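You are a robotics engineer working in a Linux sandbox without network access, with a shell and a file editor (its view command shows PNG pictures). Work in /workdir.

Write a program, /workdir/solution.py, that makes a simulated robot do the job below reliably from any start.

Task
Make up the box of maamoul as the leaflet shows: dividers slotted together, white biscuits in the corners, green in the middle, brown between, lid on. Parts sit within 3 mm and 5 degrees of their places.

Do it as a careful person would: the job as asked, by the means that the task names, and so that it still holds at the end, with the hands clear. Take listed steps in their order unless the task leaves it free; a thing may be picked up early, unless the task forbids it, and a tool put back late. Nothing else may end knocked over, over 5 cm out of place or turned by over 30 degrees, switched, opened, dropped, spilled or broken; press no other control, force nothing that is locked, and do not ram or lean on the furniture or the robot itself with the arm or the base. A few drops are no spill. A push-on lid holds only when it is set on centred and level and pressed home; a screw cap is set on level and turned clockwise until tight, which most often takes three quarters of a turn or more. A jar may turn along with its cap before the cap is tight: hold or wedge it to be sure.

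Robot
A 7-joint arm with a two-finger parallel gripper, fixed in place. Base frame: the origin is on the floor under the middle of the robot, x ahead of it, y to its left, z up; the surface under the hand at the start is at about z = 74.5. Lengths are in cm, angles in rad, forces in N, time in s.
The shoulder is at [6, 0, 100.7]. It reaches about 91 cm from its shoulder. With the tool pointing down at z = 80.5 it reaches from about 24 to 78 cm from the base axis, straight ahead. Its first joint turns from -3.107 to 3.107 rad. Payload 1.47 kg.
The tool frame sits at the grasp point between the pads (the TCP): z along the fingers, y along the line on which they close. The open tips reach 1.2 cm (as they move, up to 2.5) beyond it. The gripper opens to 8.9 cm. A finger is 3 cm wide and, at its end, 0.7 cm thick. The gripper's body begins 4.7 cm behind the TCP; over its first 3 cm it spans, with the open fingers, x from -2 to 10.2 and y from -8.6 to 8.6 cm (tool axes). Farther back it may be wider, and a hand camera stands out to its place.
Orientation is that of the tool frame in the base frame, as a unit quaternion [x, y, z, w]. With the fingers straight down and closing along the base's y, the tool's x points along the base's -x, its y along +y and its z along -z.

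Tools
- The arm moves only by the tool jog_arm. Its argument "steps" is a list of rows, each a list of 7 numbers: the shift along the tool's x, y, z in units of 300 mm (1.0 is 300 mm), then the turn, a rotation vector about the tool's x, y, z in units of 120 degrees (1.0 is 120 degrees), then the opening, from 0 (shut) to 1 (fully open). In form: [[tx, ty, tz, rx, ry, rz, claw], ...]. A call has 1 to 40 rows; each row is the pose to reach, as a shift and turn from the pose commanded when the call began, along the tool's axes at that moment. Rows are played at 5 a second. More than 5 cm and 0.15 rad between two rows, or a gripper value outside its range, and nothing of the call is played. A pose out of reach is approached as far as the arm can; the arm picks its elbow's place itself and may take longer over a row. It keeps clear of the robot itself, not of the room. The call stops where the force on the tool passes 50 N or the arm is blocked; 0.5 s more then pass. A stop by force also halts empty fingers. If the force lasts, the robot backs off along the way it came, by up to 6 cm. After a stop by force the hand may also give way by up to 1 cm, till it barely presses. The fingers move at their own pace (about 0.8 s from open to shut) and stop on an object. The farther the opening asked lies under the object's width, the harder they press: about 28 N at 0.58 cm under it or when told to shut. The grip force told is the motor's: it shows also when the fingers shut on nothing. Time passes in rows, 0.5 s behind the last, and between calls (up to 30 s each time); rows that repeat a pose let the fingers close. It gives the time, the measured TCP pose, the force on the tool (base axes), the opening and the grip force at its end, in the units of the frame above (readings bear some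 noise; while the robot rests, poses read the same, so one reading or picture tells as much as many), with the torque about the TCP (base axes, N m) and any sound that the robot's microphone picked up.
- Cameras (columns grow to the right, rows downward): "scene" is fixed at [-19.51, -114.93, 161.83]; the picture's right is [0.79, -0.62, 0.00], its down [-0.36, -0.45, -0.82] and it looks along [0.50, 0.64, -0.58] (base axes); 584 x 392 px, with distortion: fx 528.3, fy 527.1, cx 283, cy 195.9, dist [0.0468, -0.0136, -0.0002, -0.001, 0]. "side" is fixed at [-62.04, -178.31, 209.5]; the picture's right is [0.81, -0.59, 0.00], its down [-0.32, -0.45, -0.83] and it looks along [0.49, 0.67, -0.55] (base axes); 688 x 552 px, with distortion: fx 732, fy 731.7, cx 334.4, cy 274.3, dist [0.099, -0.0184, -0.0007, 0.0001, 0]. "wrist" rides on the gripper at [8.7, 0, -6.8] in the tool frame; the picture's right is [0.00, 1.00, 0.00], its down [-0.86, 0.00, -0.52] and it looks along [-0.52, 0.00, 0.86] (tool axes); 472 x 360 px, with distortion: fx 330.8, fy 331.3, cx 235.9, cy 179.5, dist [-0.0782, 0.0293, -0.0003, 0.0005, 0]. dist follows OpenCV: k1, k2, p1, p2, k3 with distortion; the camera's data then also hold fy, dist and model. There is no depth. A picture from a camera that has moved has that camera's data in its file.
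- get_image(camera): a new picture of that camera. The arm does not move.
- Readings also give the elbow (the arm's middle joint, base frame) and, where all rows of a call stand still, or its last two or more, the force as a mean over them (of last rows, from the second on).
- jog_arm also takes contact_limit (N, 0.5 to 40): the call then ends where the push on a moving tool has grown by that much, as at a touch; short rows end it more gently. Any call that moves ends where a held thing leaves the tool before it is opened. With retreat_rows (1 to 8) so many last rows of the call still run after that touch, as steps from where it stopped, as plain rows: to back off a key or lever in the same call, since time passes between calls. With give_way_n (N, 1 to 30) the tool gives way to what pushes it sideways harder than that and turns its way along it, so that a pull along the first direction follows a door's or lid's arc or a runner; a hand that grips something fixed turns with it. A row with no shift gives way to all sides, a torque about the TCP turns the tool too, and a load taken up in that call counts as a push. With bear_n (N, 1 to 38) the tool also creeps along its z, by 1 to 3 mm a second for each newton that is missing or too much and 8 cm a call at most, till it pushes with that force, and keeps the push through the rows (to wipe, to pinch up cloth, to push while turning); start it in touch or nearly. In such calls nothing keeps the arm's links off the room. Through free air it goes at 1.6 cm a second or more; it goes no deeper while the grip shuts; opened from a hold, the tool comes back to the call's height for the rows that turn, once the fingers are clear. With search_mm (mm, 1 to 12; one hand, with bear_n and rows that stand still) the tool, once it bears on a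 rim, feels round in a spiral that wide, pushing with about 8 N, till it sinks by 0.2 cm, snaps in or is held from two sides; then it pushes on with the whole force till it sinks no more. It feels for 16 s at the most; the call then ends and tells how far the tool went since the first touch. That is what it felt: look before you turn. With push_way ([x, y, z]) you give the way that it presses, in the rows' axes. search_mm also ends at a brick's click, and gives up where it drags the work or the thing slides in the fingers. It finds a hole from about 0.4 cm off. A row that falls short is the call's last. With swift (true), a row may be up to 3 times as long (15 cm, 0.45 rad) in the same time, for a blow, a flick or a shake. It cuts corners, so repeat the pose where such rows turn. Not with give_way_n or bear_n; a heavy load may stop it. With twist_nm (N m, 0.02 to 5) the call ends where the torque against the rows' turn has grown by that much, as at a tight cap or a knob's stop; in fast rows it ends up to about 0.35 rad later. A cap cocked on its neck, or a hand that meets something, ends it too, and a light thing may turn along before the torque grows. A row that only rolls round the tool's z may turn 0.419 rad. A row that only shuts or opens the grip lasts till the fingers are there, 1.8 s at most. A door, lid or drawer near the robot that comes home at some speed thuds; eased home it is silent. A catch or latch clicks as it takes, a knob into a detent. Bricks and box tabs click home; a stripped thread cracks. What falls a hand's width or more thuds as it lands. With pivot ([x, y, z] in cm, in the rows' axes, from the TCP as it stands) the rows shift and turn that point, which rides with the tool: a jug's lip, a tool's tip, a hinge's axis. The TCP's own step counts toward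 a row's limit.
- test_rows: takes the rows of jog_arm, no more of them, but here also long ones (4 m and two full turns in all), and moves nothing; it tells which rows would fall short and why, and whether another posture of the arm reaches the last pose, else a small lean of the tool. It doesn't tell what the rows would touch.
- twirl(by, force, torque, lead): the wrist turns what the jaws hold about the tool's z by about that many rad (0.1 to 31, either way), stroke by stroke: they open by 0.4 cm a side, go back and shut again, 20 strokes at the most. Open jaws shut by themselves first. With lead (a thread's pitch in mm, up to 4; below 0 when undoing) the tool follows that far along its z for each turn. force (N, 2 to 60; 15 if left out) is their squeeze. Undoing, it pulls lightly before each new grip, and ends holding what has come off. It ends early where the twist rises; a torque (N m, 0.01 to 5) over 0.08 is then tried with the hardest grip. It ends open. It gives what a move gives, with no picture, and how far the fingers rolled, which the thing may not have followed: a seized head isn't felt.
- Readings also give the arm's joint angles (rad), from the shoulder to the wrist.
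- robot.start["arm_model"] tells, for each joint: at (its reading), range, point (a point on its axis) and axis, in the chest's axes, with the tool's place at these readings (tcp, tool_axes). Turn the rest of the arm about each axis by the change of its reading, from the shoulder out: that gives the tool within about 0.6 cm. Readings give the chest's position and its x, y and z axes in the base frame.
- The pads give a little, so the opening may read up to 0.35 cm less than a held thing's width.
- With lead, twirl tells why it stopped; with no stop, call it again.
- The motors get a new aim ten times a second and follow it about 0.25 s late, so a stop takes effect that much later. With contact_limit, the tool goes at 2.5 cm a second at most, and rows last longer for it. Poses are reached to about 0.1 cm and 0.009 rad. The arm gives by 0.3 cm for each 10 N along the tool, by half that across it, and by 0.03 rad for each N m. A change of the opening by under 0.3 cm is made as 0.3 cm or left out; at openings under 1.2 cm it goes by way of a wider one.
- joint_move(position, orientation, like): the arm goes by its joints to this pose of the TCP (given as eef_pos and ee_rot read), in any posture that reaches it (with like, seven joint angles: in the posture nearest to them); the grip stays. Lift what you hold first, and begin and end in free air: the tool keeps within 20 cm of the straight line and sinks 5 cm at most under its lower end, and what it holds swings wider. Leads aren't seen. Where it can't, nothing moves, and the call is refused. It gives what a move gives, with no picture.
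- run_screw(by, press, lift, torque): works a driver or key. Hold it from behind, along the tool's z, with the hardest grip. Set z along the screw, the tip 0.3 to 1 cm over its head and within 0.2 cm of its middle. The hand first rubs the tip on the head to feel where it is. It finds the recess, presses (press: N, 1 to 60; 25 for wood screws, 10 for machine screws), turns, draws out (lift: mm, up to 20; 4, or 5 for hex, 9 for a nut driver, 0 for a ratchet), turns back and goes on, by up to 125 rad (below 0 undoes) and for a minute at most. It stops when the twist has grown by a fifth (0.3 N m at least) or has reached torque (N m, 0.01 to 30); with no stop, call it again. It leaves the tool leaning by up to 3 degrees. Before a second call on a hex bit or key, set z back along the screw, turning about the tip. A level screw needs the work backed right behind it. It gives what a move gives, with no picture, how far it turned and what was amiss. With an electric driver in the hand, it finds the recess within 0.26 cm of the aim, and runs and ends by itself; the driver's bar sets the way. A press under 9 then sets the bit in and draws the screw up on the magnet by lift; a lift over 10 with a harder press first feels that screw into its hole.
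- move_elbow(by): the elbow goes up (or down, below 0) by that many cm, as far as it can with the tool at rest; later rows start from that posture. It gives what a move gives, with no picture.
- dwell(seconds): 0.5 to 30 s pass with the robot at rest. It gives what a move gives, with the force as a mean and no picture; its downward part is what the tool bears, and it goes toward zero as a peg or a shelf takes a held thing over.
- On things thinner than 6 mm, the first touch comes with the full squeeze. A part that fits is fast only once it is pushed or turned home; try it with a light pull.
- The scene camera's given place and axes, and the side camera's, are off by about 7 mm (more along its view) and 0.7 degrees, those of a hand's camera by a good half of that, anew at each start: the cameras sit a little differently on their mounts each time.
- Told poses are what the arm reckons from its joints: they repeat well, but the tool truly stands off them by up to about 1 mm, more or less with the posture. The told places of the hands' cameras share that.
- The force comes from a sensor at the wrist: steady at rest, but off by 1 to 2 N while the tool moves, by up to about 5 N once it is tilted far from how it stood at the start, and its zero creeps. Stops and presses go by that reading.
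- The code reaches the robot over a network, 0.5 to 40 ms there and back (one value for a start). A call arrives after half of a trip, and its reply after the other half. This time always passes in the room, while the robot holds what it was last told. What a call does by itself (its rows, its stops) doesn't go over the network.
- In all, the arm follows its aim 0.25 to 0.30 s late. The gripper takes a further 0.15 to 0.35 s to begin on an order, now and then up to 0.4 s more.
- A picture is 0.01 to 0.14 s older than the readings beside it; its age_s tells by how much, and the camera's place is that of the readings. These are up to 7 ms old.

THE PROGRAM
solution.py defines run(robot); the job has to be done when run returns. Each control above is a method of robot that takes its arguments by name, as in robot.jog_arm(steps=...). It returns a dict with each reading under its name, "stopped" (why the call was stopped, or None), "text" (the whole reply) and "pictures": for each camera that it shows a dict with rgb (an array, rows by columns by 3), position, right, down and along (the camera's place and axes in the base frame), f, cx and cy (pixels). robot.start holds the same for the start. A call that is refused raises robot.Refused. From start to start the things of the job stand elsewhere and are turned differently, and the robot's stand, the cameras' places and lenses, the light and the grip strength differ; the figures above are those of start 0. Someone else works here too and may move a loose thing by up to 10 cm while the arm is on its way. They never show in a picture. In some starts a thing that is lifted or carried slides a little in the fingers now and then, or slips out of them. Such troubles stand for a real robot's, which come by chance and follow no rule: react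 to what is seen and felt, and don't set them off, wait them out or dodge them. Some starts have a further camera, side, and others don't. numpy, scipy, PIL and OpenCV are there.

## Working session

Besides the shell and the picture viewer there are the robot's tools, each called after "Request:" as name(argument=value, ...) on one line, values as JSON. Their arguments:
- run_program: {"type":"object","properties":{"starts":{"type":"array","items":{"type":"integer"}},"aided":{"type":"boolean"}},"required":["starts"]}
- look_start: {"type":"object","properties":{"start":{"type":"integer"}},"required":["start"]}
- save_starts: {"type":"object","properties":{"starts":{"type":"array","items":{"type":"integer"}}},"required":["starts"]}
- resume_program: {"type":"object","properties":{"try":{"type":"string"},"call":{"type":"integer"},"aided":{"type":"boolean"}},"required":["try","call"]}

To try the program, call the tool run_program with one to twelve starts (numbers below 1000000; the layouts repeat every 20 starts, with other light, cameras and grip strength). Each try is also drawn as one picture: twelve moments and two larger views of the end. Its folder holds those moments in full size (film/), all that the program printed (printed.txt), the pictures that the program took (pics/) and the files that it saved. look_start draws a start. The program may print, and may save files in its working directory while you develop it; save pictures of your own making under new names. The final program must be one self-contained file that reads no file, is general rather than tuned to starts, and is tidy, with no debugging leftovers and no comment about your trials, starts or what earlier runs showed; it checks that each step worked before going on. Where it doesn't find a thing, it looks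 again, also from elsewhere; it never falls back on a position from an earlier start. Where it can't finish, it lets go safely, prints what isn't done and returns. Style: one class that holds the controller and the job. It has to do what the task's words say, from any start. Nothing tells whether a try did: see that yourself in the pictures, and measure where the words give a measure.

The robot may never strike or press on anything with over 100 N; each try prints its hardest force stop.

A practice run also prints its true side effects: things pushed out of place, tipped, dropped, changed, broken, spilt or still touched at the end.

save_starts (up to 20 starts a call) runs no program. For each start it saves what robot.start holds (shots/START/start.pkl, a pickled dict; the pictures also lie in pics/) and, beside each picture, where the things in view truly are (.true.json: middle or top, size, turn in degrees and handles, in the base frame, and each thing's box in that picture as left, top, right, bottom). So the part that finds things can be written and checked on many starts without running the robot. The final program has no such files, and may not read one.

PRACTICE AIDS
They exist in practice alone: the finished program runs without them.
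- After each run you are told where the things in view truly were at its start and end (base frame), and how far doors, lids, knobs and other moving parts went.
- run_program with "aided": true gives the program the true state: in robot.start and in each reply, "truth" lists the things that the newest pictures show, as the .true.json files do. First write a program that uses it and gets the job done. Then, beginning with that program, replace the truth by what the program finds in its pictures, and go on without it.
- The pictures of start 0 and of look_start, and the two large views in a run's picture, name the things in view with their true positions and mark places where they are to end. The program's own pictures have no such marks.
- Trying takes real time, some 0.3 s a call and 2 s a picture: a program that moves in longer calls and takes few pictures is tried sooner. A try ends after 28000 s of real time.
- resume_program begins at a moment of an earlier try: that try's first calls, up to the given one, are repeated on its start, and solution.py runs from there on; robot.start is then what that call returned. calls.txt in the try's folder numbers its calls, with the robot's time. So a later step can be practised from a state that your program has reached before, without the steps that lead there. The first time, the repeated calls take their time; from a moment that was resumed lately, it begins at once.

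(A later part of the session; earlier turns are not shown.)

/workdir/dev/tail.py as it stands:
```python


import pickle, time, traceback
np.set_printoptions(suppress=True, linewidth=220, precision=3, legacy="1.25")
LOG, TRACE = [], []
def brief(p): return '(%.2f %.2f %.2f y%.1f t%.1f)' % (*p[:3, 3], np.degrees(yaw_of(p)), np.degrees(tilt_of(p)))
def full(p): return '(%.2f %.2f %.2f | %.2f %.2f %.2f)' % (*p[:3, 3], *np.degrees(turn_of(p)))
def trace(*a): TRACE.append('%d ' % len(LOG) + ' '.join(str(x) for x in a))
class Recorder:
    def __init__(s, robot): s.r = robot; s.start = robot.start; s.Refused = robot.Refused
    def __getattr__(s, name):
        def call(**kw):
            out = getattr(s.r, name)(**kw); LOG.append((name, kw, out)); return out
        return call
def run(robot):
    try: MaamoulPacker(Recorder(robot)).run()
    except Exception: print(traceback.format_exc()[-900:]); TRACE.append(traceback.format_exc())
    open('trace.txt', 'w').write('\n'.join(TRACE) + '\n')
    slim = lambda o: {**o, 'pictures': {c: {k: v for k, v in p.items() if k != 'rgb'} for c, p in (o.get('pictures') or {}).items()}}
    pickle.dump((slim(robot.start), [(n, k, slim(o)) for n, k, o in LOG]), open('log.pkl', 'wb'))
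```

View /workdir/v/s.png

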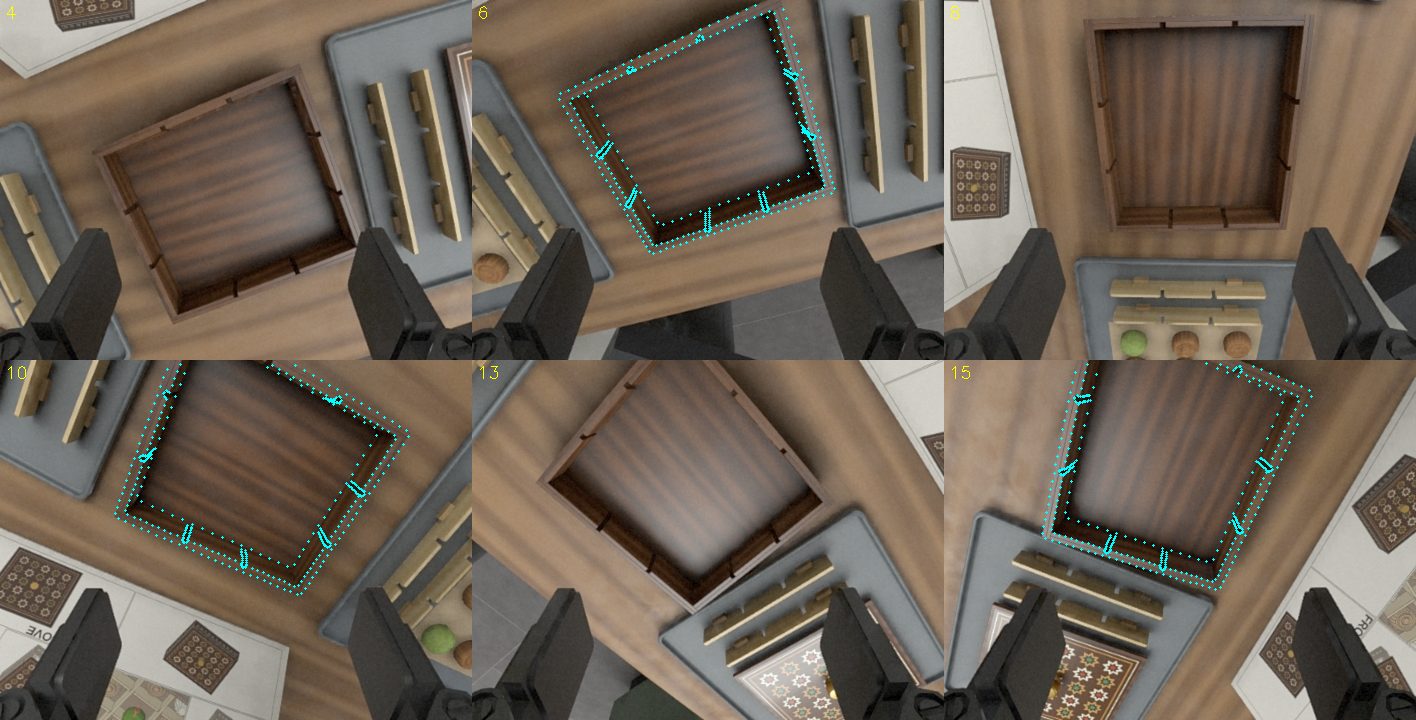

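```bash
cd /workdir && cat build.sh && wc -l src/*.py && cat src/vision.py
```

```text
#!/bin/bash
# build.sh [final]
cd /workdir
if [ "$1" = final ]; then cat src/vision.py src/job.py | grep -v '#D$' > solution.py
else cat src/vision.py src/job.py dev/tail.py $1 > solution.py; fi
python3 -c "import solution" && wc -l solution.py; rm -rf __pycache__
  569 src/job.py
  441 src/vision.py
 1010 total
"""Makes up the box of maamoul: long dividers, short dividers, biscuits, lid.

Lengths are in cm, angles in rad, forces in N, and poses are 4 x 4 matrices in
the base frame.  Things are found by matching their known edges to pictures.
"""
from types import SimpleNamespace

import cv2
import numpy as np
from numpy.linalg import inv, norm
from scipy import fft
from scipy.spatial.transform import Rotation

# The box, about the middle of its rim: half sizes and the grooves' places.
BOX_OUTER, BOX_GROOVED, BOX_INNER = (10.2, 9.3), (9.8, 8.9), (9.4, 8.5)
BOX_HEIGHT, BOX_DEPTH = 4.6, 4.0
GROOVE, GROOVE_WIDTH = (3.2, 2.9), 0.49
DIVIDER_HEIGHT, DIVIDER_THICKNESS, SLOT_WIDTH, CHAMFER = 2.6, 0.4, 0.46, 0.15
TABLE_HEIGHT, TRAY_FLOOR = 74.5, 0.5
LID_HEIGHT, LID_LIP, KNOB_WIDTH, KNOB_HEIGHT = 1.2, 0.6, 2.4, 2.1
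BISCUIT_RADIUS = 1.95
UP = np.array([0.0, 0.0, 1.0])


# ---------------------------------------------------------------- geometry

def step(x=0.0, y=0.0, z=0.0, rx=0.0, ry=0.0, rz=0.0):
    """The pose with this shift and this rotation vector."""
    pose = np.eye(4)
    pose[:3, :3] = cv2.Rodrigues(np.array([rx, ry, rz], float))[0]
    pose[:3, 3] = x, y, z
    return pose


def raised(pose, by):
    return step(z=by) @ pose


def apply(pose, points):
    return np.asarray(points, float) @ pose[:3, :3].T + pose[:3, 3]


def yaw_of(pose):
    return np.arctan2(-pose[0, 1], pose[1, 1])


def turn_of(pose):
    return Rotation.from_matrix(pose[:3, :3]).as_rotvec()


def tilt_of(pose):
    return np.arccos(min(1.0, abs(pose[2, 2])))


def apart(a, b):
    """The level distance between two poses."""
    return norm(a[:2, 3] - b[:2, 3])


def wrap(angle, period=2 * np.pi):
    return (angle + period / 2) % period - period / 2


def unit(vectors):
    return vectors / np.maximum(norm(vectors, axis=-1, keepdims=True), 1e-9)


def hidden(eye, points, blocks):
    """Which points lie behind one of the blocks (pairs of corners)."""
    if not len(blocks):
        return np.zeros(len(points), bool)
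    corners = np.sort(np.array(blocks, float), axis=1) + [[0.02], [-0.02]]
    t = (corners[:, :, None] - points) / (eye - points + 1e-9)
    enter, leave = t.min(1).max(2), t.max(1).min(2)
    return ((leave > np.maximum(enter, 0)) & (enter < 1)).any(0)


# ------------------------------------------------------------------ shapes

def edge_shape(lines, blocks, thin=False, **more):
    """A shape of lines (start, end, samples, sign) and of opaque blocks.

    Sign 1 says that, seen from above, the brighter side is left of the line;
    sign 0 leaves it open.
    """
    points, along, signs = [], [], []
    for start, end, count, sign in lines:
        span = np.subtract(end, start)
        points += [start + span * (i + 0.5) / count for i in range(count)]
        along += [unit(span)] * count
        signs += [sign] * count
    return SimpleNamespace(points=np.array(points), along=np.array(along),
                           signs=np.array(signs), blocks=blocks, round=False, thin=thin, **more)


def polygon(corners, count, sign=0):
    return [(a, b, count, sign) for a, b in zip(corners, corners[1:] + corners[:1])]


def rectangle(x, y, z, count, sign=0):
    return polygon([(x, y, z), (-x, y, z), (-x, -y, z), (x, -y, z)], count, sign)


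def box_shape():
    lines = (rectangle(*BOX_OUTER, 0, 26) + rectangle(*BOX_INNER, 0, 30)
             + rectangle(*BOX_INNER, -BOX_DEPTH, 16))
    blocks = []
    for axis, side in ((0, 1), (0, -1), (1, 1), (1, -1)):
        def at(out, across, z):
            return (side * out, across, z) if axis == 0 else (across, side * out, z)

        inner, back, outer = BOX_INNER[axis], BOX_GROOVED[axis], BOX_OUTER[axis]
        middles, end = (-GROOVE[1 - axis], GROOVE[1 - axis]), BOX_OUTER[1 - axis]
        cheeks = [m + s * GROOVE_WIDTH / 2 for m in middles for s in (-1, 1)]
        lines += [(at(back, m - 0.1, 0), at(back, m + 0.1, 0), 2, 0) for m in middles]
        lines += [(at(inner, c, 0), at(inner, c, -3.4), 8, 0) for c in cheeks]
        lines += [(at(inner + 0.1, c, 0), at(back - 0.1, c, 0), 2, 0) for c in cheeks]
        blocks.append((at(back, -end, 0), at(outer, end, -BOX_HEIGHT)))
        stops = [-end] + cheeks + [end]
        blocks += [(at(inner, a, 0), at(outer, b, -BOX_HEIGHT))
                   for a, b in zip(stops[::2], stops[1::2])]
    return edge_shape(lines, blocks, name="box", stands=BOX_HEIGHT, least=110, enough=0.6)


def divider_shape(name, length, slot, slots_up):
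    """A divider about the middle of its top edge, with x along it."""
    end, t, h, c = length / 2, DIVIDER_THICKNESS / 2, DIVIDER_HEIGHT, CHAMFER
    mouth = SLOT_WIDTH / 2 + c
    whole = [(c - end, end - c)]
    pieces = [(c - end, -slot - mouth), (mouth - slot, slot - mouth), (slot + mouth, end - c)]
    tops, feet = (pieces, whole) if slots_up else (whole, pieces)
    slot_z = (-0.2, -1.2) if slots_up else (-1.4, -2.4)
    lines = []
    for s in (1, -1):
        lines += [((s * b, s * t, 0), (s * a, s * t, 0), round(4 * (b - a)), 1)
                  for a, b in tops]
        lines += [((a, s * t, -h), (b, s * t, -h), round(2 * (b - a)), 0) for a, b in feet]
        lines.append(((s * end, -0.1, c - h), (s * end, 0.1, c - h), 3, 0))
        lines += [((s * (b + c), -s * 0.1, -c), (s * (b + c), s * 0.1, -c), 4, 1) for _, b in tops]
        for y in (t, -t):
            lines.append(((s * end, y, -0.3), (s * end, y, 0.3 - h), 5, 0))
            lines += [((s * x, y, slot_z[0]), (s * x, y, slot_z[1]), 2, 0)
                      for x in (slot - SLOT_WIDTH / 2, slot + SLOT_WIDTH / 2)]
    blocks = [((-end, -t, -h / 2), (end, t, -h))] + [((a, -t, 0), (b, t, -h)) for a, b in tops]
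    skin = np.array([(x, 0, 0) for a, b in pieces for x in np.linspace(a + 0.2, b - 0.2, 8)])
    return edge_shape(lines, blocks, name=name, thin=True, stands=h, end=end, skin=skin,
                      tint=(0.14, -0.3), least=40, enough=0.72)


def lid_shape():
    """The lid's inlay of stars and lines, about the middle of its top."""
    lines = []
    for x, y in ((9.33, 8.38), (8.70, 7.75)):
        lines += rectangle(x + 0.1, y + 0.1, 0, 16, 1) + rectangle(x - 0.1, y - 0.1, 0, 16, -1)
    tips = np.tile([1.48, 0.87], 8) * np.exp(1j * np.pi / 8 * np.arange(16))
    for i, j in np.ndindex(5, 5):
        star = tips + 3.3 * (i - 2) + 2.95j * (j - 2)
        if (i, j) != (2, 2):
            lines += polygon([(p.real, p.imag, 0) for p in star], 1, 1)
    r = KNOB_WIDTH / 2
    blocks = [((-r, -r, 0), (r, r, KNOB_HEIGHT)),
              ((*BOX_OUTER, 0), (-BOX_OUTER[0], -BOX_OUTER[1], LID_LIP - LID_HEIGHT))]
    return edge_shape(lines, blocks, name="lid", stands=LID_HEIGHT, least=120, enough=0.68)


def biscuit_shape(name, heights, radii, **more):
    """A body of revolution, about the middle of its foot."""
    circle = np.exp(2j * np.pi * np.arange(48) / 48)
    cloud = np.array([(r * c.real, r * c.imag, z) for z, r in zip(heights, radii) for c in circle])
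    skin = np.array([(r * c.real, r * c.imag, 1.3) for r in (0.7, 1.4) for c in circle[::4]])
    return SimpleNamespace(name=name, round=True, thin=False, cloud=cloud, skin=skin, stands=0.0,
                           height=heights[-1], blocks=[((-1.9, -1.9, 0), (1.9, 1.9, 2))],
                           least=30, **more)


def with_parts(box, parts):
    """The box's shape with parts (shape, seat) in it: they hide edges, and dividers add some."""
    whole = SimpleNamespace(**vars(box))
    for shape, seat in parts:
        whole.blocks = whole.blocks + list(apply(seat, shape.blocks))
        if shape.thin:
            top = shape.signs != 0
            whole.points = np.r_[whole.points, apply(seat, shape.points[top])]
            whole.along = np.r_[whole.along, shape.along[top] @ seat[:3, :3].T]
            whole.signs = np.r_[whole.signs, shape.signs[top]]
            whole.thin = True
    return whole


def outline(shape, eye):
    """Edge points, their directions and signs, for an eye in the shape's axes."""
    if not shape.round:
        return shape.points, shape.along, shape.signs
    sight = unit(shape.cloud.mean(0) - eye)
    a = unit(np.cross(sight, [1.0, 0.01, 0.0]))
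    angles = 2 * np.pi * np.arange(56)[:, None] / 56
    outward = np.cos(angles) * a + np.sin(angles) * np.cross(sight, a)
    rays = shape.cloud - eye
    rim = (outward @ (rays / (rays @ sight)[:, None]).T).argmax(1)
    return shape.cloud[rim], np.cross(outward, sight), np.zeros(len(rim))


BOX = box_shape()
LONG = divider_shape("long divider", 19.5, GROOVE[0], slots_up=True)
SHORT = divider_shape("short divider", 17.7, GROOVE[1], slots_up=False)
LID = lid_shape()
WHITE = biscuit_shape("white biscuit", (0, 0.4, 1.2, 1.73, 2.12, 2.4, 2.6),
                      (1.79, 1.93, 1.87, 1.67, 1.37, 0.97, 0.4),
                      tint=(0.04, -0.09), enough=0.45, held_at=0.35)
BROWN = biscuit_shape("brown biscuit", (0, 0.4, 1.2, 1.55, 1.8, 1.93, 2.0),
                      (1.83, 1.98, 1.95, 1.87, 1.72, 1.5, 0.9),
                      tint=(0.44, -0.54), enough=0.7, held_at=0.5)
GREEN = biscuit_shape("green biscuit", (0, 0.4, 1.06, 1.48, 1.8, 2.03, 2.2),
                      (1.8, 1.97, 1.94, 1.85, 1.7, 1.46, 0.95),
                      tint=(-0.14, -0.77), enough=0.6, held_at=0.45)
BISCUITS = WHITE, BROWN, GREEN


# ---------------------------------------------------------------- pictures

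def make_view(picture):
    """A picture with its camera; screens lists (pose, blocks) that hide things."""
    u, _, vt = np.linalg.svd(np.array([picture[k] for k in ("right", "down", "along")]).T)
    camera = step(*picture["position"])
    camera[:3, :3] = u @ vt
    return SimpleNamespace(rgb=np.float32(picture["rgb"]), camera=camera, screens=[],
                           focal=np.array([picture["f"], picture.get("fy", picture["f"])]),
                           centre=np.array([picture["cx"], picture["cy"]]),
                           dist=picture.get("dist", np.zeros(5)))


def project(view, points, camera=None):
    seen = apply(inv(view.camera if camera is None else camera), points)
    flat = np.clip(seen[..., :2] / np.maximum(seen[..., 2:], 1e-3), -1.2, 1.2)
    x, y = flat[..., 0], flat[..., 1]
    k1, k2, p1, p2, k3 = view.dist
    r2 = x * x + y * y
    bulge = 1 + r2 * (k1 + r2 * (k2 + r2 * k3)) + 2 * (p1 * y + p2 * x)
    return np.stack([x * bulge + p2 * r2, y * bulge + p1 * r2], -1) * view.focal + view.centre


def in_sight(view, points, margin=3):
    pixels = project(view, points)
    size = np.array(view.rgb.shape[1::-1])
    seen = ((pixels > margin) & (pixels < size - 1 - margin)).all(1)
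    for pose, blocks in view.screens:
        back = inv(pose)
        seen[seen] = ~hidden(apply(back, view.camera[:3, 3]), apply(back, points[seen]), blocks)
    return seen


def colours(view, pixels):
    grid = np.float32(pixels).reshape(len(pixels), -1, 2)
    found = cv2.remap(view.rgb, grid, None, cv2.INTER_CUBIC, borderMode=cv2.BORDER_REPLICATE)
    return np.maximum(found, 0).reshape(pixels.shape[:-1] + (3,))


def tint_of(rgb):
    """Red and blue against green, as logarithms: a colour without its brightness."""
    return np.log((rgb[..., ::2] + 1) / (rgb[..., 1:2] + 1))


def visible_edges(view, shape, pose, margin=3):
    """The shape's edge points in sight, with their pixels, normals and signs."""
    eye = apply(inv(pose), view.camera[:3, 3])
    points, along, signs = outline(shape, eye)
    pixels = project(view, apply(pose, points))
    tangents = project(view, apply(pose, points + 0.1 * along)) - pixels
    keep = in_sight(view, apply(pose, points), margin)
    keep &= norm(np.cross(along, unit(points - eye)), axis=1) > 0.2
    if not shape.round:
        keep &= ~hidden(eye, points, shape.blocks)
    if shape.thin:
        # Over a side that shows only as a sliver, a top edge is too like the foot's.
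        side_shows = (unit(eye - points) * np.cross(along, UP)).sum(1) * signs
        keep &= (side_shows <= 0) | (side_shows > 0.15)
    normals = unit(tangents)[:, ::-1] * [1, -1]
    return points[keep], pixels[keep], normals[keep], signs[keep]


def nearest_edges(view, pixels, normals, signs, reach, by_tint=False):
    """The offset along each normal to the best edge there, and its strength."""
    offsets = np.arange(-reach - 1, reach + 1.1, 0.5)
    sideways = (normals[:, ::-1] * [1, -1])[:, None, None] * np.arange(-1.5, 2)[:, None]
    grid = (pixels[:, None] + normals[:, None] * offsets[:, None])[:, :, None] + sideways
    profile = colours(view, grid).mean(2)
    if by_tint:
        profile = np.dstack([150 * tint_of(profile), 0.3 * profile.mean(2)])
    change = profile[:, 2:] - profile[:, :-2]
    strength = norm(change, axis=2) * (change.sum(2) * signs[:, None] >= 0)
    before, here, after = strength[:, :-2], strength[:, 1:-1], strength[:, 2:]
    offsets = offsets[2:-2]
    peaks = here * (here > before) * (here >= after)
    best = np.arange(len(pixels)), (peaks * np.exp(-0.5 * (offsets / reach) ** 2)).argmax(1)
    bend = np.minimum(before[best] - 2 * here[best] + after[best], -1e-6)
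    return offsets[best[1]] + np.clip(0.25 * (before[best] - after[best]) / bend, -1, 1), peaks[best]


def fit(views, shape, pose, play, reaches=(6, 4, 2, 2), mount_play=(0,) * 6):
    """Lays a shape's edges on those of the pictures.

    Play says how far the pose may be off along and about its own axes, and
    mount_play the same for the camera.  Gives the pose and the camera's correction.
    """
    play = np.r_[play, mount_play]
    free = np.flatnonzero(play)
    change = np.zeros(12)
    for reach in reaches:
        matches = []
        for view in views:
            shifted = SimpleNamespace(**{**vars(view), "camera": view.camera @ step(*change[6:])})
            points, pixels, normals, signs = visible_edges(shifted, shape, pose @ step(*change[:6]))
            if len(points):
                offsets, strength = nearest_edges(view, pixels, normals, signs, reach, shape.round)
                matches.append((view, points, pixels + normals * offsets[:, None], normals,
                                np.clip((strength - 2) / 12, 0, 1)))
        if not matches:
            break

        def errors(trial):
            thing, mount = pose @ step(*trial[:6]), step(*trial[6:])
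            return np.concatenate([((project(v, apply(thing, p), v.camera @ mount) - e) * n).sum(1)
                                   for v, p, e, n, _ in matches])

        trust = np.concatenate([match[4] for match in matches])
        error = errors(change)
        slope = np.array([errors(change + 1e-5 * e) - error for e in np.eye(12)[free]]).T / 1e-5
        stiffness, move = 1 / play[free] ** 2, np.zeros(len(free))
        for scale in reach * np.array([1, 0.6, 0.4, 0.3, 0.2, 0.2]):
            scale = max(scale, 1.2) if shape.round else scale
            weighted = slope.T * trust / (1 + ((error + slope @ move) / scale) ** 2)
            move = -np.linalg.solve(weighted @ slope + np.diag(stiffness),
                                    weighted @ error + stiffness * change[free])
        change[free] += move
    return pose @ step(*change[:6]), step(*change[6:])


def agreement(view, shape, pose):
    """How well a picture's edges follow the shape's: about 0 by chance, 1 at best."""
    _, pixels, normals, signs = visible_edges(view, shape, pose)
    if not len(pixels):
        return 0.0
    span = 0.8
    if shape.round:
        # A biscuit's rim is crimped, so it is judged in a blurred picture.
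        span = 0.25 * view.focal[0] / max(5, norm(pose[:3, 3] - view.camera[:3, 3]))
        view = SimpleNamespace(rgb=cv2.GaussianBlur(view.rgb, (0, 0), 0.6 * span))
    ways = span * np.stack([normals, normals[:, ::-1] * [1, -1]])
    sides = colours(view, pixels + np.stack([ways, -ways]))
    if shape.round:
        sides = 126 * np.concatenate([tint_of(sides), np.log(sides.mean(3, keepdims=True) + 1) / 4], 3)
    across, along = sides[0] - sides[1]
    a, b = (across ** 2).sum(1), (along ** 2).sum(1)
    match = (a - b) / (a + b + 40)
    match = np.where(across.sum(1) * signs < 0, -abs(match), match)
    return match.sum() / max(len(match), shape.least)


def skin_match(view, shape, pose):
    """The share of the shape's surface in sight that has the shape's colour."""
    points = apply(pose, shape.skin)
    seen = in_sight(view, points)
    alike = norm(tint_of(colours(view, project(view, points))) - shape.tint, axis=1) < 0.22
    return (alike & seen).sum() / max(seen.sum(), 6)


def is_fluted(view, pose):
    """Whether the sixteen ridges of a white biscuit show, which a patch of glare lacks."""
    circle = np.exp(2j * np.pi * np.arange(64) / 64)
    rings = apply(pose, [[(r * c.real, r * c.imag, z) for c in circle]
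                         for r, z in ((1.37, 2.1), (1.55, 1.85), (1.7, 1.6))])
    light = np.log(colours(view, project(view, rings)).mean((0, 2)) + 1)
    ripple = np.clip(2 * light - np.roll(light, 2) - np.roll(light, -2), -0.15, 0.15)
    power = abs(fft.rfft(ripple * in_sight(view, rings[1]))) ** 2
    return power[13:19].sum() > 0.3 * (power.sum() + 4)


def shows(view, shape, pose):
    """Whether the picture bears out that the shape has this pose."""
    return (agreement(view, shape, pose) > shape.enough
            and (not hasattr(shape, "skin") or skin_match(view, shape, pose) > 0.75)
            and (shape is not WHITE or is_fluted(view, pose)))


def from_above(view, centre, span, cell):
    """The picture laid on a level square: colours, what is in sight, and the points."""
    ticks = (np.arange(fft.next_fast_len(round(span / cell))) * cell) - span / 2
    points = centre + np.stack([*np.meshgrid(ticks, ticks, indexing="ij"),
                                np.zeros((len(ticks),) * 2)], -1)
    seen = in_sight(view, points.reshape(-1, 3)).reshape(points.shape[:2])
    return colours(view, project(view, points)), seen, points


def guesses(view, shape, centre, span, count, cell=0.2):
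    """The likeliest level poses of a shape within a square, at its centre's height."""
    if shape.round:
        facing = np.exp(2j * np.pi * np.arange(64) / 64)
        spots, signs, yaws, lift = BISCUIT_RADIUS * facing, 0, [0.0], 0.9
    else:
        top = abs(shape.points[:, 2]) < 0.2
        spots, facing = shape.points[top] @ [1, 1j, 0], shape.along[top] @ [1j, -1, 0]
        signs, yaws, lift = shape.signs[top], np.radians(np.arange(0, 180, 10 * cell)), 0.0
    rgb, seen, points = from_above(view, centre + lift * UP, span, cell)
    dx, dy = np.gradient(cv2.GaussianBlur(np.log(rgb + 20), (0, 0), 0.8), axis=(0, 1))
    slopes = (dx + 1j * dy) * seen[..., None]
    if np.any(signs):
        power, field = 1, slopes.sum(2) / (abs(slopes.sum(2)) + 0.2)
    else:
        power, field, signs = 2, (slopes ** 2).sum(2) / ((abs(slopes) ** 2).sum(2) + 0.003), 1
    spectrum = fft.fft2(np.complex64(field))
    best, best_yaw = np.full(seen.shape, -np.inf), np.zeros(seen.shape)
    for yaw in yaws:
        turned = np.round(spots * np.exp(1j * yaw) / cell)
        stencil = np.zeros(seen.shape, np.complex64)
        np.add.at(stencil, (turned.real.astype(int), turned.imag.astype(int)),
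                  signs * (facing * np.exp(1j * yaw)) ** power)
        score = fft.ifft2(spectrum * fft.fft2(stencil).conj()).real
        best_yaw[score > best] = yaw
        best = np.maximum(best, score)
    peaks = np.flatnonzero(best >= cv2.dilate(best, np.ones((5, 5))))
    peaks = peaks[np.argsort(-best.flat[peaks])[:count]]
    return [step(*points.reshape(-1, 3)[i] - lift * UP, rz=best_yaw.flat[i]) for i in peaks]


def is_whole(view, shape, pose):
    """Whether a divider ends where it should, which tells long from short."""
    points = apply(pose, [(s * (shape.end + d), 0, -0.05) for d in (-0.5, 0.5) for s in (1, -1)])
    light = colours(view, project(view, points))[:, 0]
    return in_sight(view, points).all() and (light[:2] > 1.12 * light[2:]).all()


def sightings(view, shape, centre, span):
    """The poses, best first, at which the picture shows such things standing level."""
    count, play = (20, (1, 1, 0.2, 0, 0, 0)) if shape.round else (6, (1, 1, 0.2, 0, 0, 0.1))
    poses = [fit([view], shape, guess, play)[0] for guess in guesses(view, shape, centre, span, count)]
    found = []
    for pose in sorted(poses, key=lambda p: -agreement(view, shape, p)):
        if (shows(view, shape, pose) and (not hasattr(shape, "end") or is_whole(view, shape, pose))
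                and all(apart(pose, other) > 3 for other in found)):
            found.append(pose)
    return found
```

```bash
cd /workdir && sed -n 1,420p src/job.py
```

```text
# ---------------------------------------------------------------- the hand
# The hand's frame is the tool's turned over: x toward the camera, z up the fingers.

OVER = np.diag([1.0, -1.0, -1.0, 1.0])
EYE = np.array([[0, -0.8559, -0.5171, 8.655], [-1, 0, 0, 0], [0, 0.5171, -0.8559, 6.85], [0, 0, 0, 1]])
SHOULDER = np.array([6.0, 0.0, 100.7])
FULL_OPENING, FINGER_WIDTH = 8.9, 3.0
MOST_STRETCH, MOST_TWIST = 63.8, 2.55
WORK_WIDTH = 20.0
ATTEMPTS = 12


def tip_reach(opening):
    return np.interp(opening, [2, 3.9, 4.5, 6, FULL_OPENING], [2.42, 2.32, 2.24, 2.0, 1.2])


def lowest_point(hand, opening):
    """The height of the fingertips' lower corner."""
    return apply(hand, [(s * FINGER_WIDTH / 2, 0, -tip_reach(opening)) for s in (1, -1)])[:, 2].min()


def finger_blocks(opening):
    inner, tip = opening / 2, tip_reach(opening) + 0.2
    return [block for s in (1, -1) for block in (
        ((-1.75, s * (inner - 0.15), -tip), (1.75, s * (inner + 0.95), 6)),
        ((-1.75, s * inner, 2 - tip), (1.75, s * (inner + 2.2), 6)))]


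def bearing(pose):
    return np.arctan2(pose[1, 3], pose[0, 3] - SHOULDER[0])


def twist(hand):
    """How far the wrist is turned from having the camera away from the robot."""
    return wrap(yaw_of(hand) - bearing(hand))


def stretch(hand):
    """The distance from the shoulder to the wrist that this pose takes."""
    flange = apply(hand, 24.7 * UP) - SHOULDER
    return norm(flange - 7.6 * unit(np.cross(np.cross(UP, flange), hand[:3, 2])))


def facing(place, turn=0.0):
    """The level pose at this place whose x points away from the robot, plus a turn."""
    return step(*place[:3, 3], rz=bearing(place) + turn)


def least_twisted(pose, hand_on_thing=np.eye(4)):
    """A thing's pose or its half turn, whichever is easier on the wrist that holds it."""
    return min(pose, pose @ step(rz=np.pi), key=lambda p: abs(twist(p @ hand_on_thing)))


def leaned(tips, opening):
    """The hand with its fingertips at a pose, leaning no more than reach demands."""
    hands = [tips @ step(ry=-lean) @ step(z=tip_reach(opening)) for lean in np.arange(0, 0.56, 0.05)]
    return min(hands, key=lambda hand: max(stretch(raised(hand, 7)), MOST_STRETCH))


def viewpoint(place, distance, lean):
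    """A hand within reach whose camera, on the place's x side, looks at the place."""
    hand = place @ step(ry=-lean) @ step(*-apply(EYE, distance * UP))
    while stretch(hand) > MOST_STRETCH:
        hand[:3, 3] -= facing(hand)[:3, 0]
    return hand


def path(start, end, stride):
    """Poses on the straight way between two hands, turning the way the wrist can."""
    def parts(hand):
        heading = bearing(hand) + twist(hand)
        return np.r_[hand[:3, 3], heading, turn_of(step(rz=-heading) @ hand)]

    a, b = parts(start), parts(end)
    count = int(max(norm((b - a)[:3]) / stride, norm((b - a)[3:]) / 0.13)) + 1
    return [step(*p[:3], rz=p[3]) @ step(0, 0, 0, *p[4:]) for p in np.linspace(a, b, count + 1)[1:]]


class MaamoulPacker:
    """The arm's controller and the job.  A step that fails raises RuntimeError."""

    def __init__(self, robot):
        self.robot = robot
        self.state = robot.start
        self.hand = make_view(robot.start["pictures"]["wrist"]).camera @ inv(EYE)
        self.reading_bias = self.hand[:3, 3] - robot.start["eef_pos"]
        self.aim, self.opening = self.hand, FULL_OPENING
        self.mount = np.eye(4)
        self.table = TABLE_HEIGHT
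        self.box = None
        self.homes = {}
        self.packed = []
        self.held = None

    # ------------------------------------------------------------ moving

    def note(self, reply, aim):
        """Takes in a reply; rows count from the commanded pose, so that is kept track of."""
        self.state = reply
        hand = step(*reply["eef_pos"] + self.reading_bias)
        hand[:3, :3] = Rotation.from_quat(reply["ee_rot"]).as_matrix()
        self.hand = hand @ OVER
        lag = inv(self.hand) @ aim
        self.aim = self.hand @ step(*np.clip(lag[:3, 3], -0.08, 0.08),
                                    *np.clip(turn_of(lag), -0.007, 0.007))

    def jog(self, poses, openings=None, **options):
        """Plays poses as rows; tells whether they were played without the touch asked for."""
        rows = []
        for pose, opening in zip(poses, openings or [self.opening] * len(poses)):
            change = OVER @ inv(self.aim) @ pose @ OVER
            rows.append(np.r_[change[:3, 3] / 30, turn_of(change) / np.radians(120),
                              opening / FULL_OPENING].tolist())
        self.note(self.robot.jog_arm(steps=rows, **options), poses[-1])
        stop = None if openings else self.state["stopped"]
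        if stop and "left the tool" in stop:
            self.held = None
            raise RuntimeError(stop)
        if stop and "contact_limit" not in options:
            raise RuntimeError(stop)
        return not stop

    def go(self, *hands, stride=2.6):
        """Moves through free air by way of these poses."""
        poses = [pose for a, b in zip((self.aim,) + hands, hands) for pose in path(a, b, stride) + [b]]
        for i in range(0, len(poses), 22):
            self.jog(poses[i:i + 22])

    def travel(self, hand, height=11.0):
        """Goes to a pose, crossing no lower than this height over the table."""
        ends = [raised(end, max(0, self.table + height - end[2, 3])) for end in (self.aim, hand)]
        self.go(*ends, hand)

    def rise(self, height):
        """Goes straight up, if the hand is under this height over the table."""
        if self.aim[2, 3] < self.table + height - 0.5:
            self.go(raised(self.aim, self.table + height - self.aim[2, 3]), stride=2)

    def feel(self, hand, force, stride=0.3):
        """Moves slowly to a pose unless it meets this force; tells whether it got there."""
        poses = path(self.aim, hand, stride)
        return all(self.jog(poses[i:i + 40], contact_limit=force) for i in range(0, len(poses), 40))

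    def settle(self, hand):
        """Goes to a pose as exactly as the arm's steps allow."""
        self.go(hand)
        for _ in range(3):
            miss = inv(self.hand) @ hand
            if norm(miss[:2, 3]) + 9 * abs(yaw_of(miss)) < 0.1:
                break
            self.jog([self.aim @ step(*0.6 * miss[:3, 3], *0.6 * turn_of(miss))])

    def grip(self, *openings):
        self.opening = openings[-1]
        self.jog([self.aim] * len(openings), openings)

    def rest(self):
        """Brings the hand up and back, with the elbow upright and the camera outward."""
        self.rise(20)
        heading = bearing(self.hand)
        hand = step(*SHOULDER, rz=heading) @ step(x=36, z=9)
        reply = self.robot.joint_move(
            position=(hand[:3, 3] - self.reading_bias).tolist(),
            orientation=Rotation.from_matrix((hand @ OVER)[:3, :3]).as_quat().tolist(),
            like=[float(heading), -0.4, 0.0, 2.05, 0.0, 1.48, 0.0])
        self.note(reply, hand)

    # ----------------------------------------------------------- looking

    def look(self):
        view = make_view(self.robot.get_image(camera="wrist")["pictures"]["wrist"])
        self.hand = view.camera @ inv(EYE)
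        view.camera = view.camera @ self.mount
        view.screens = [(self.hand, finger_blocks(self.state["opening"]))]
        return view

    def look_from(self, hand, height=11.0):
        if abs(apply(inv(facing(self.hand)), self.state["elbow"])[1]) > 12 and not self.held:
            trace("elbow", self.state["joint angles"])  #D
            self.rest()
        self.travel(hand, height)
        return self.look()

    def off_row(self, point):
        """How far a point lies from the row of work that runs from the biscuits to the lid."""
        a, b = (self.homes[shape.name][:2, 3] for shape in (BROWN, LID))
        share = np.clip((point[:2] - a) @ (b - a) / norm(b - a) ** 2, 0, 1)
        return norm(point[:2] - a - share * (b - a))

    def standing(self, view, shape):
        """The things of this shape, not yet packed, that a picture shows near the work."""
        height = self.table + shape.stands + (0 if shape is BOX else TRAY_FLOOR)
        eye, along = view.camera[:3, 3], view.camera[:3, 2]
        distance = (height - eye[2]) / along[2]
        taken = [self.box @ seat for other, seat in self.packed if other.round == shape.round]
        return [pose for pose in sightings(view, shape, eye + distance * along, 24 + distance)
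                if self.off_row(pose[:3, 3]) < WORK_WIDTH
                and (shape is BOX or all(apart(pose, place) > 1.5 for place in taken))]

    def views_for(self, shape):
        """Pictures of where the shape belongs, then of all round the work."""
        if not self.held:
            self.rise(10)
            self.opening = FULL_OPENING
        yield self.look_from(viewpoint(facing(self.homes[shape.name]), 34, 0.4))
        for name in dict.fromkeys(s.name for s in (shape, BOX, LONG, SHORT)):
            for turn in (0, -1.2, -2.3, 1.2, 2.3):
                trace("SEARCHING", shape.name, name, turn)  #D
                yield self.look_from(viewpoint(facing(self.homes[name], turn) @ step(x=-7), 36, 0.1))

    def find(self, shape):
        """Looks for things of this shape that are not packed yet; gives them and the picture."""
        for view in self.views_for(shape):
            found = self.standing(view, shape)
            if found:
                trace("found", shape.name, [(brief(p), round(agreement(view, shape, p), 2)) for p in found])  #D
                return found, view
        raise RuntimeError(f"no {shape.name} is to be seen")

    def confirm(self, view, shape, pose, play):
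        """The pose of a thing seen before, from a closer picture that has to show it."""
        pose, _ = fit([view], shape, pose, play, (9, 6, 4, 3) if shape.round else (6, 4, 2, 2))
        trace("confirm", shape.name, brief(pose), round(agreement(view, shape, pose), 2))  #D
        if agreement(view, shape, pose) < shape.enough:
            raise RuntimeError(f"the {shape.name} is not where it was")
        return pose

    def see_box(self, view):
        """Follows the box in a picture; tells whether it shows."""
        view, shape = SimpleNamespace(**vars(view)), with_parts(BOX, self.packed)
        if self.held:
            view.screens = view.screens + [(self.hand @ self.held.pose, self.held.shape.blocks)]
        level = step(*self.box[:2, 3], self.table + BOX_HEIGHT, rz=yaw_of(self.box))
        pose, _ = fit([view], shape, level, (0.5, 0.5, 0.03, 0, 0, 0.05))
        trace("box", brief(pose), round(agreement(view, shape, pose), 2))  #D
        if not shows(view, shape, pose):
            found = sightings(view, with_parts(BOX, self.packed[:4]), level[:3, 3], 50)
            if not found:
                return False
            pose = min(found[0], found[0] @ step(rz=np.pi), key=lambda p: abs(yaw_of(inv(level) @ p)))
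            trace("BOX MOVED", brief(pose))  #D
        self.box = self.homes[BOX.name] = pose
        return True

    def look_at_box(self):
        for view in self.views_for(BOX):
            if self.see_box(view):
                return view
        raise RuntimeError("the box is not to be seen")

    def look_over(self, hand_at_box, height=11.0):
        """A picture from a pose that is given in the box's axes, following the box if it has moved."""
        for _ in range(3):
            box, view = self.box, self.look_from(self.box @ hand_at_box, height)
            if self.held:
                self.see_held(view)
            if not self.see_box(view):
                self.look_at_box()
            if apart(box @ step(x=8), self.box @ step(x=8)) < 0.6:
                return view
        raise RuntimeError("the box does not stay in place")

    def survey(self):
        """Finds the row of work; then the box exactly, and how the camera sits on the hand."""
        self.rest()
        scene = make_view(self.robot.get_image(camera="scene")["pictures"]["scene"])

        def likeliest(shape):
            return guesses(scene, shape, np.array([50, 0, self.table + shape.stands]), 170, 12, 0.4)

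        lid = likeliest(LID)[0]
        box = max(likeliest(BOX), key=lambda p: 18 < apart(p, lid) < 60)
        lid, box = step(*lid[:2, 3], self.table), step(*box[:2, 3], self.table)
        row = unit(box[:3, 3] - lid[:3, 3])
        self.homes = {shape.name: step(*offset * row) @ place for shape, place, offset in (
            (LID, lid, 0), (SHORT, lid, 14), (BOX, box, 0), (LONG, box, 20), (BROWN, box, 29))}
        box = self.find(BOX)[0][0]
        back = least_twisted(box @ step(rz=np.pi / 2))
        views = [self.look_from(viewpoint(back @ step(rz=turn) @ step(x=1.5), distance, lean))
                 for turn, distance, lean in ((0, 25, 0.55), (-2.0, 30, 0), (-1.6, 18, 0),
                                              (0, 21, -0.15), (1.6, 18, 0), (2.0, 30, 0))]
        self.box, self.mount = fit(views, BOX, back @ step(rz=-np.pi / 2), (2, 2, 2, 0, 0, 0.1),
                                   (14, 10, 7, 5, 3, 2, 2), (1, 1, 1, 0.02, 0.02, 0.02))
        self.table = self.box[2, 3] - BOX_HEIGHT
        for view in views:
            view.camera = view.camera @ self.mount
        trace("calibrated", brief(self.box), self.mount[:3, 3], np.degrees(turn_of(self.mount)), [round(agreement(v, BOX, self.box), 2) for v in views])  #D
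        supply = step(*np.mean([pose[:3, 3] for pose in self.find(BROWN)[0]], axis=0))
        self.homes.update({shape.name: supply for shape in BISCUITS})
        self.homes[LONG.name] = 0.55 * supply + 0.45 * self.homes[BOX.name]

    def inspect(self, shape, seat):
        """Looks at a seat; gives the pose, in the seat's axes, of the part that is in it, or None."""
        place = self.box @ seat
        if shape is LID:
            view = self.look_from(viewpoint(facing(place), 30, 0.3))
            play = (0.5, 0.5, 0.5, 0.1, 0.1, 0.1)
        else:
            if shape.round:
                hand, play = viewpoint(facing(place) @ step(x=-3), 20, 0.3), (1, 1, 0, 0, 0, 0)
            else:
                hand = viewpoint(least_twisted(place @ step(rz=np.pi / 2)), 24, 0)
                play = (0.03, 0.01, 1, 0, 0.1, 0)
            view = self.look_over(inv(self.box) @ hand)
            others = [part for part in self.packed if part[1] is not seat]
            view.screens.append((self.box, with_parts(BOX, others).blocks))
        pose, _ = fit([view], shape, self.box @ seat, play, (14, 9, 5, 3, 2))
        trace("seated", shape.name, full(inv(self.box @ seat) @ pose), round(agreement(view, shape, pose), 2))  #D
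        return inv(self.box @ seat) @ pose if shows(view, shape, pose) else None

    # ----------------------------------------------------------- holding

    def is_gripping(self):
        return self.state["finger_force"] > 0.5 and self.state["opening"] > 0.15

    def take_hold(self, shape, pose):
        """Notes how the thing that stood at this pose lies in the fingers, which have centred it."""
        if not self.is_gripping():
            raise RuntimeError(f"the fingers missed the {shape.name}")
        self.held = SimpleNamespace(shape=shape, pose=inv(self.hand) @ pose, source=pose)
        self.held.pose[1, 3] = 0

    def see_held(self, view):
        """Follows the held thing, which may have slid in the fingers."""
        shape, expected = self.held.shape, self.hand @ self.held.pose
        play = ((0.5, 0.1, 0.03, 0, 0, 0) if shape.round else (1, 0.1, 0, 0, 0, 0.01) if shape.thin
                else (0.5, 0.5, 0.5, 0.1, 0.1, 0.1))
        pose, _ = fit([view], shape, expected, play, (12, 8, 5, 3, 2))
        trace("held", shape.name, full(inv(expected) @ pose), round(agreement(view, shape, pose), 2), self.state["opening"], self.state["finger_force"])  #D
        if agreement(view, shape, pose) > 0.4:
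            if not shape.round or apart(pose, expected) > 0.3:
                self.held.pose = inv(self.hand) @ pose
        elif not (shape.round and self.is_gripping()):
            raise RuntimeError(f"the {shape.name} has slipped")

    def holding_at(self, pose):
        """The hand that brings the held thing to a pose."""
        return pose @ inv(self.held.pose)

    def let_go(self):
        self.grip(self.state["opening"] + (0.35 if self.held.shape.round else 1.0))
        self.held = None
        self.go(raised(self.aim, 5), stride=1.5)

    def put_back(self):
        """Frees the hand: what it still holds is set down where it came from."""
        if self.held and self.is_gripping():
            hand = self.holding_at(self.held.source)
            self.travel(raised(hand, 2.5))
            self.feel(raised(hand, -0.1), 1.5, stride=0.08)
            self.let_go()
        self.held = None

    # ---------------------------------------------------------- dividers

    def take_divider(self, shape, seat):
        pose = least_twisted(min(self.find(shape)[0], key=lambda p: apart(p, self.box @ seat)))
        # Held near one end and with a lean, the divider shows the camera where that end is.
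        tips = step(z=-1.6, ry=-0.22)
        tips[0, 3] = shape.end - 0.8 - (tips @ step(z=tip_reach(0)) @ EYE @ self.mount)[0, 3]
        self.opening = 1.8
        view = self.look_from(viewpoint(pose @ step(x=1), 22, 0.22))
        pose = self.confirm(view, shape, pose, (0.5, 0.5, 0.1, 0, 0, 0.05))
        self.go(raised(leaned(pose @ tips, 0), 2.8))
        pose = self.confirm(self.look(), shape, pose, (0.03, 0.3, 0.03, 0, 0, 0.02))
        if not self.feel(leaned(pose @ tips, 0), 4):
            raise RuntimeError(f"the fingers met something by the {shape.name}")
        self.grip(0.0)
        self.take_hold(shape, pose)
        self.go(raised(self.aim, 1.2), stride=0.6)

    def level_divider(self, seat):
        """Presses the held divider on the rim beside its seat, which levels it in the fingers."""
        wall = step(*unit(seat[:2, 3]) * BOX_GROOVED, DIVIDER_HEIGHT, rz=yaw_of(seat))
        hand = self.holding_at(self.box @ wall)
        self.travel(raised(hand, 3), 0)
        self.feel(raised(hand, -1), 10, stride=0.2)
        self.held.pose = inv(self.hand) @ self.box @ wall
        trace("levelled", full(self.held.pose))  #D
        self.go(raised(self.aim, 1.5))

    def slot_in(self, seat):
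        """Brings the held divider over its grooves and pushes it home."""
        seat = inv(self.box) @ least_twisted(self.box @ seat)
        for across, turn in ((0, 0), (0, 0), (0.08, 0), (-0.08, 0), (0, 0.008), (0, -0.008)):
            self.look_over(self.holding_at(raised(seat, BOX_DEPTH + 1.2)), 9.5)
            home = self.holding_at(self.box @ seat @ step(y=across, rz=turn))
            self.settle(raised(home, BOX_DEPTH + 1.0))
            trace("miss", full(inv(raised(home, 5)) @ self.hand))  #D
            free = self.state["force"][2]
            if self.feel(raised(self.aim, -2.0), 10, stride=0.2) and self.state["force"][2] < free + 2:
                # Fingers on a short divider have to stay above the long one that they cross.
                lowest = home[2, 3] + (-0.6 if self.held.shape is LONG else 1.55)
                self.feel(raised(self.aim, lowest - self.aim[2, 3]), 12, stride=0.25)
                trace("short by", full(inv(home) @ self.hand), self.state["force"], self.state["wrist_torque"])  #D
                if self.hand[2, 3] < home[2, 3] + 2.2:
                    self.let_go()
                    self.press_divider(seat, step())
                    return
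            trace("ON THE RIM", self.state["force"], self.state["wrist_torque"])  #D
            self.go(raised(self.aim, 2.5), stride=0.6)
            self.level_divider(seat)
        raise RuntimeError("the divider does not enter its grooves")

    def press_divider(self, seat, offset):
        """Pushes a divider down toward its higher end, the shut fingertips askew across its edge."""
        tips = least_twisted(self.box @ seat @ step(x=np.clip(300 * offset[2, 0], -5, 5)))
        hand = tips @ step(z=tip_reach(0), rz=-np.copysign(0.6, twist(tips)))
        self.opening = 0.0
        self.travel(raised(hand, 3.5), 0)
        self.feel(raised(hand, -0.6), 8, stride=0.25)
        trace("pressed", full(inv(hand) @ self.hand))  #D

    # ---------------------------------------------------------- biscuits

    def biscuit_grasps(self, pose, tips, others):
        """The hands that reach a biscuit, each with its merit: mostly the room for the fingers."""
        neighbours = np.array([p[:3, 3] for p in others if apart(p, pose) > 2] + [SHOULDER])
```

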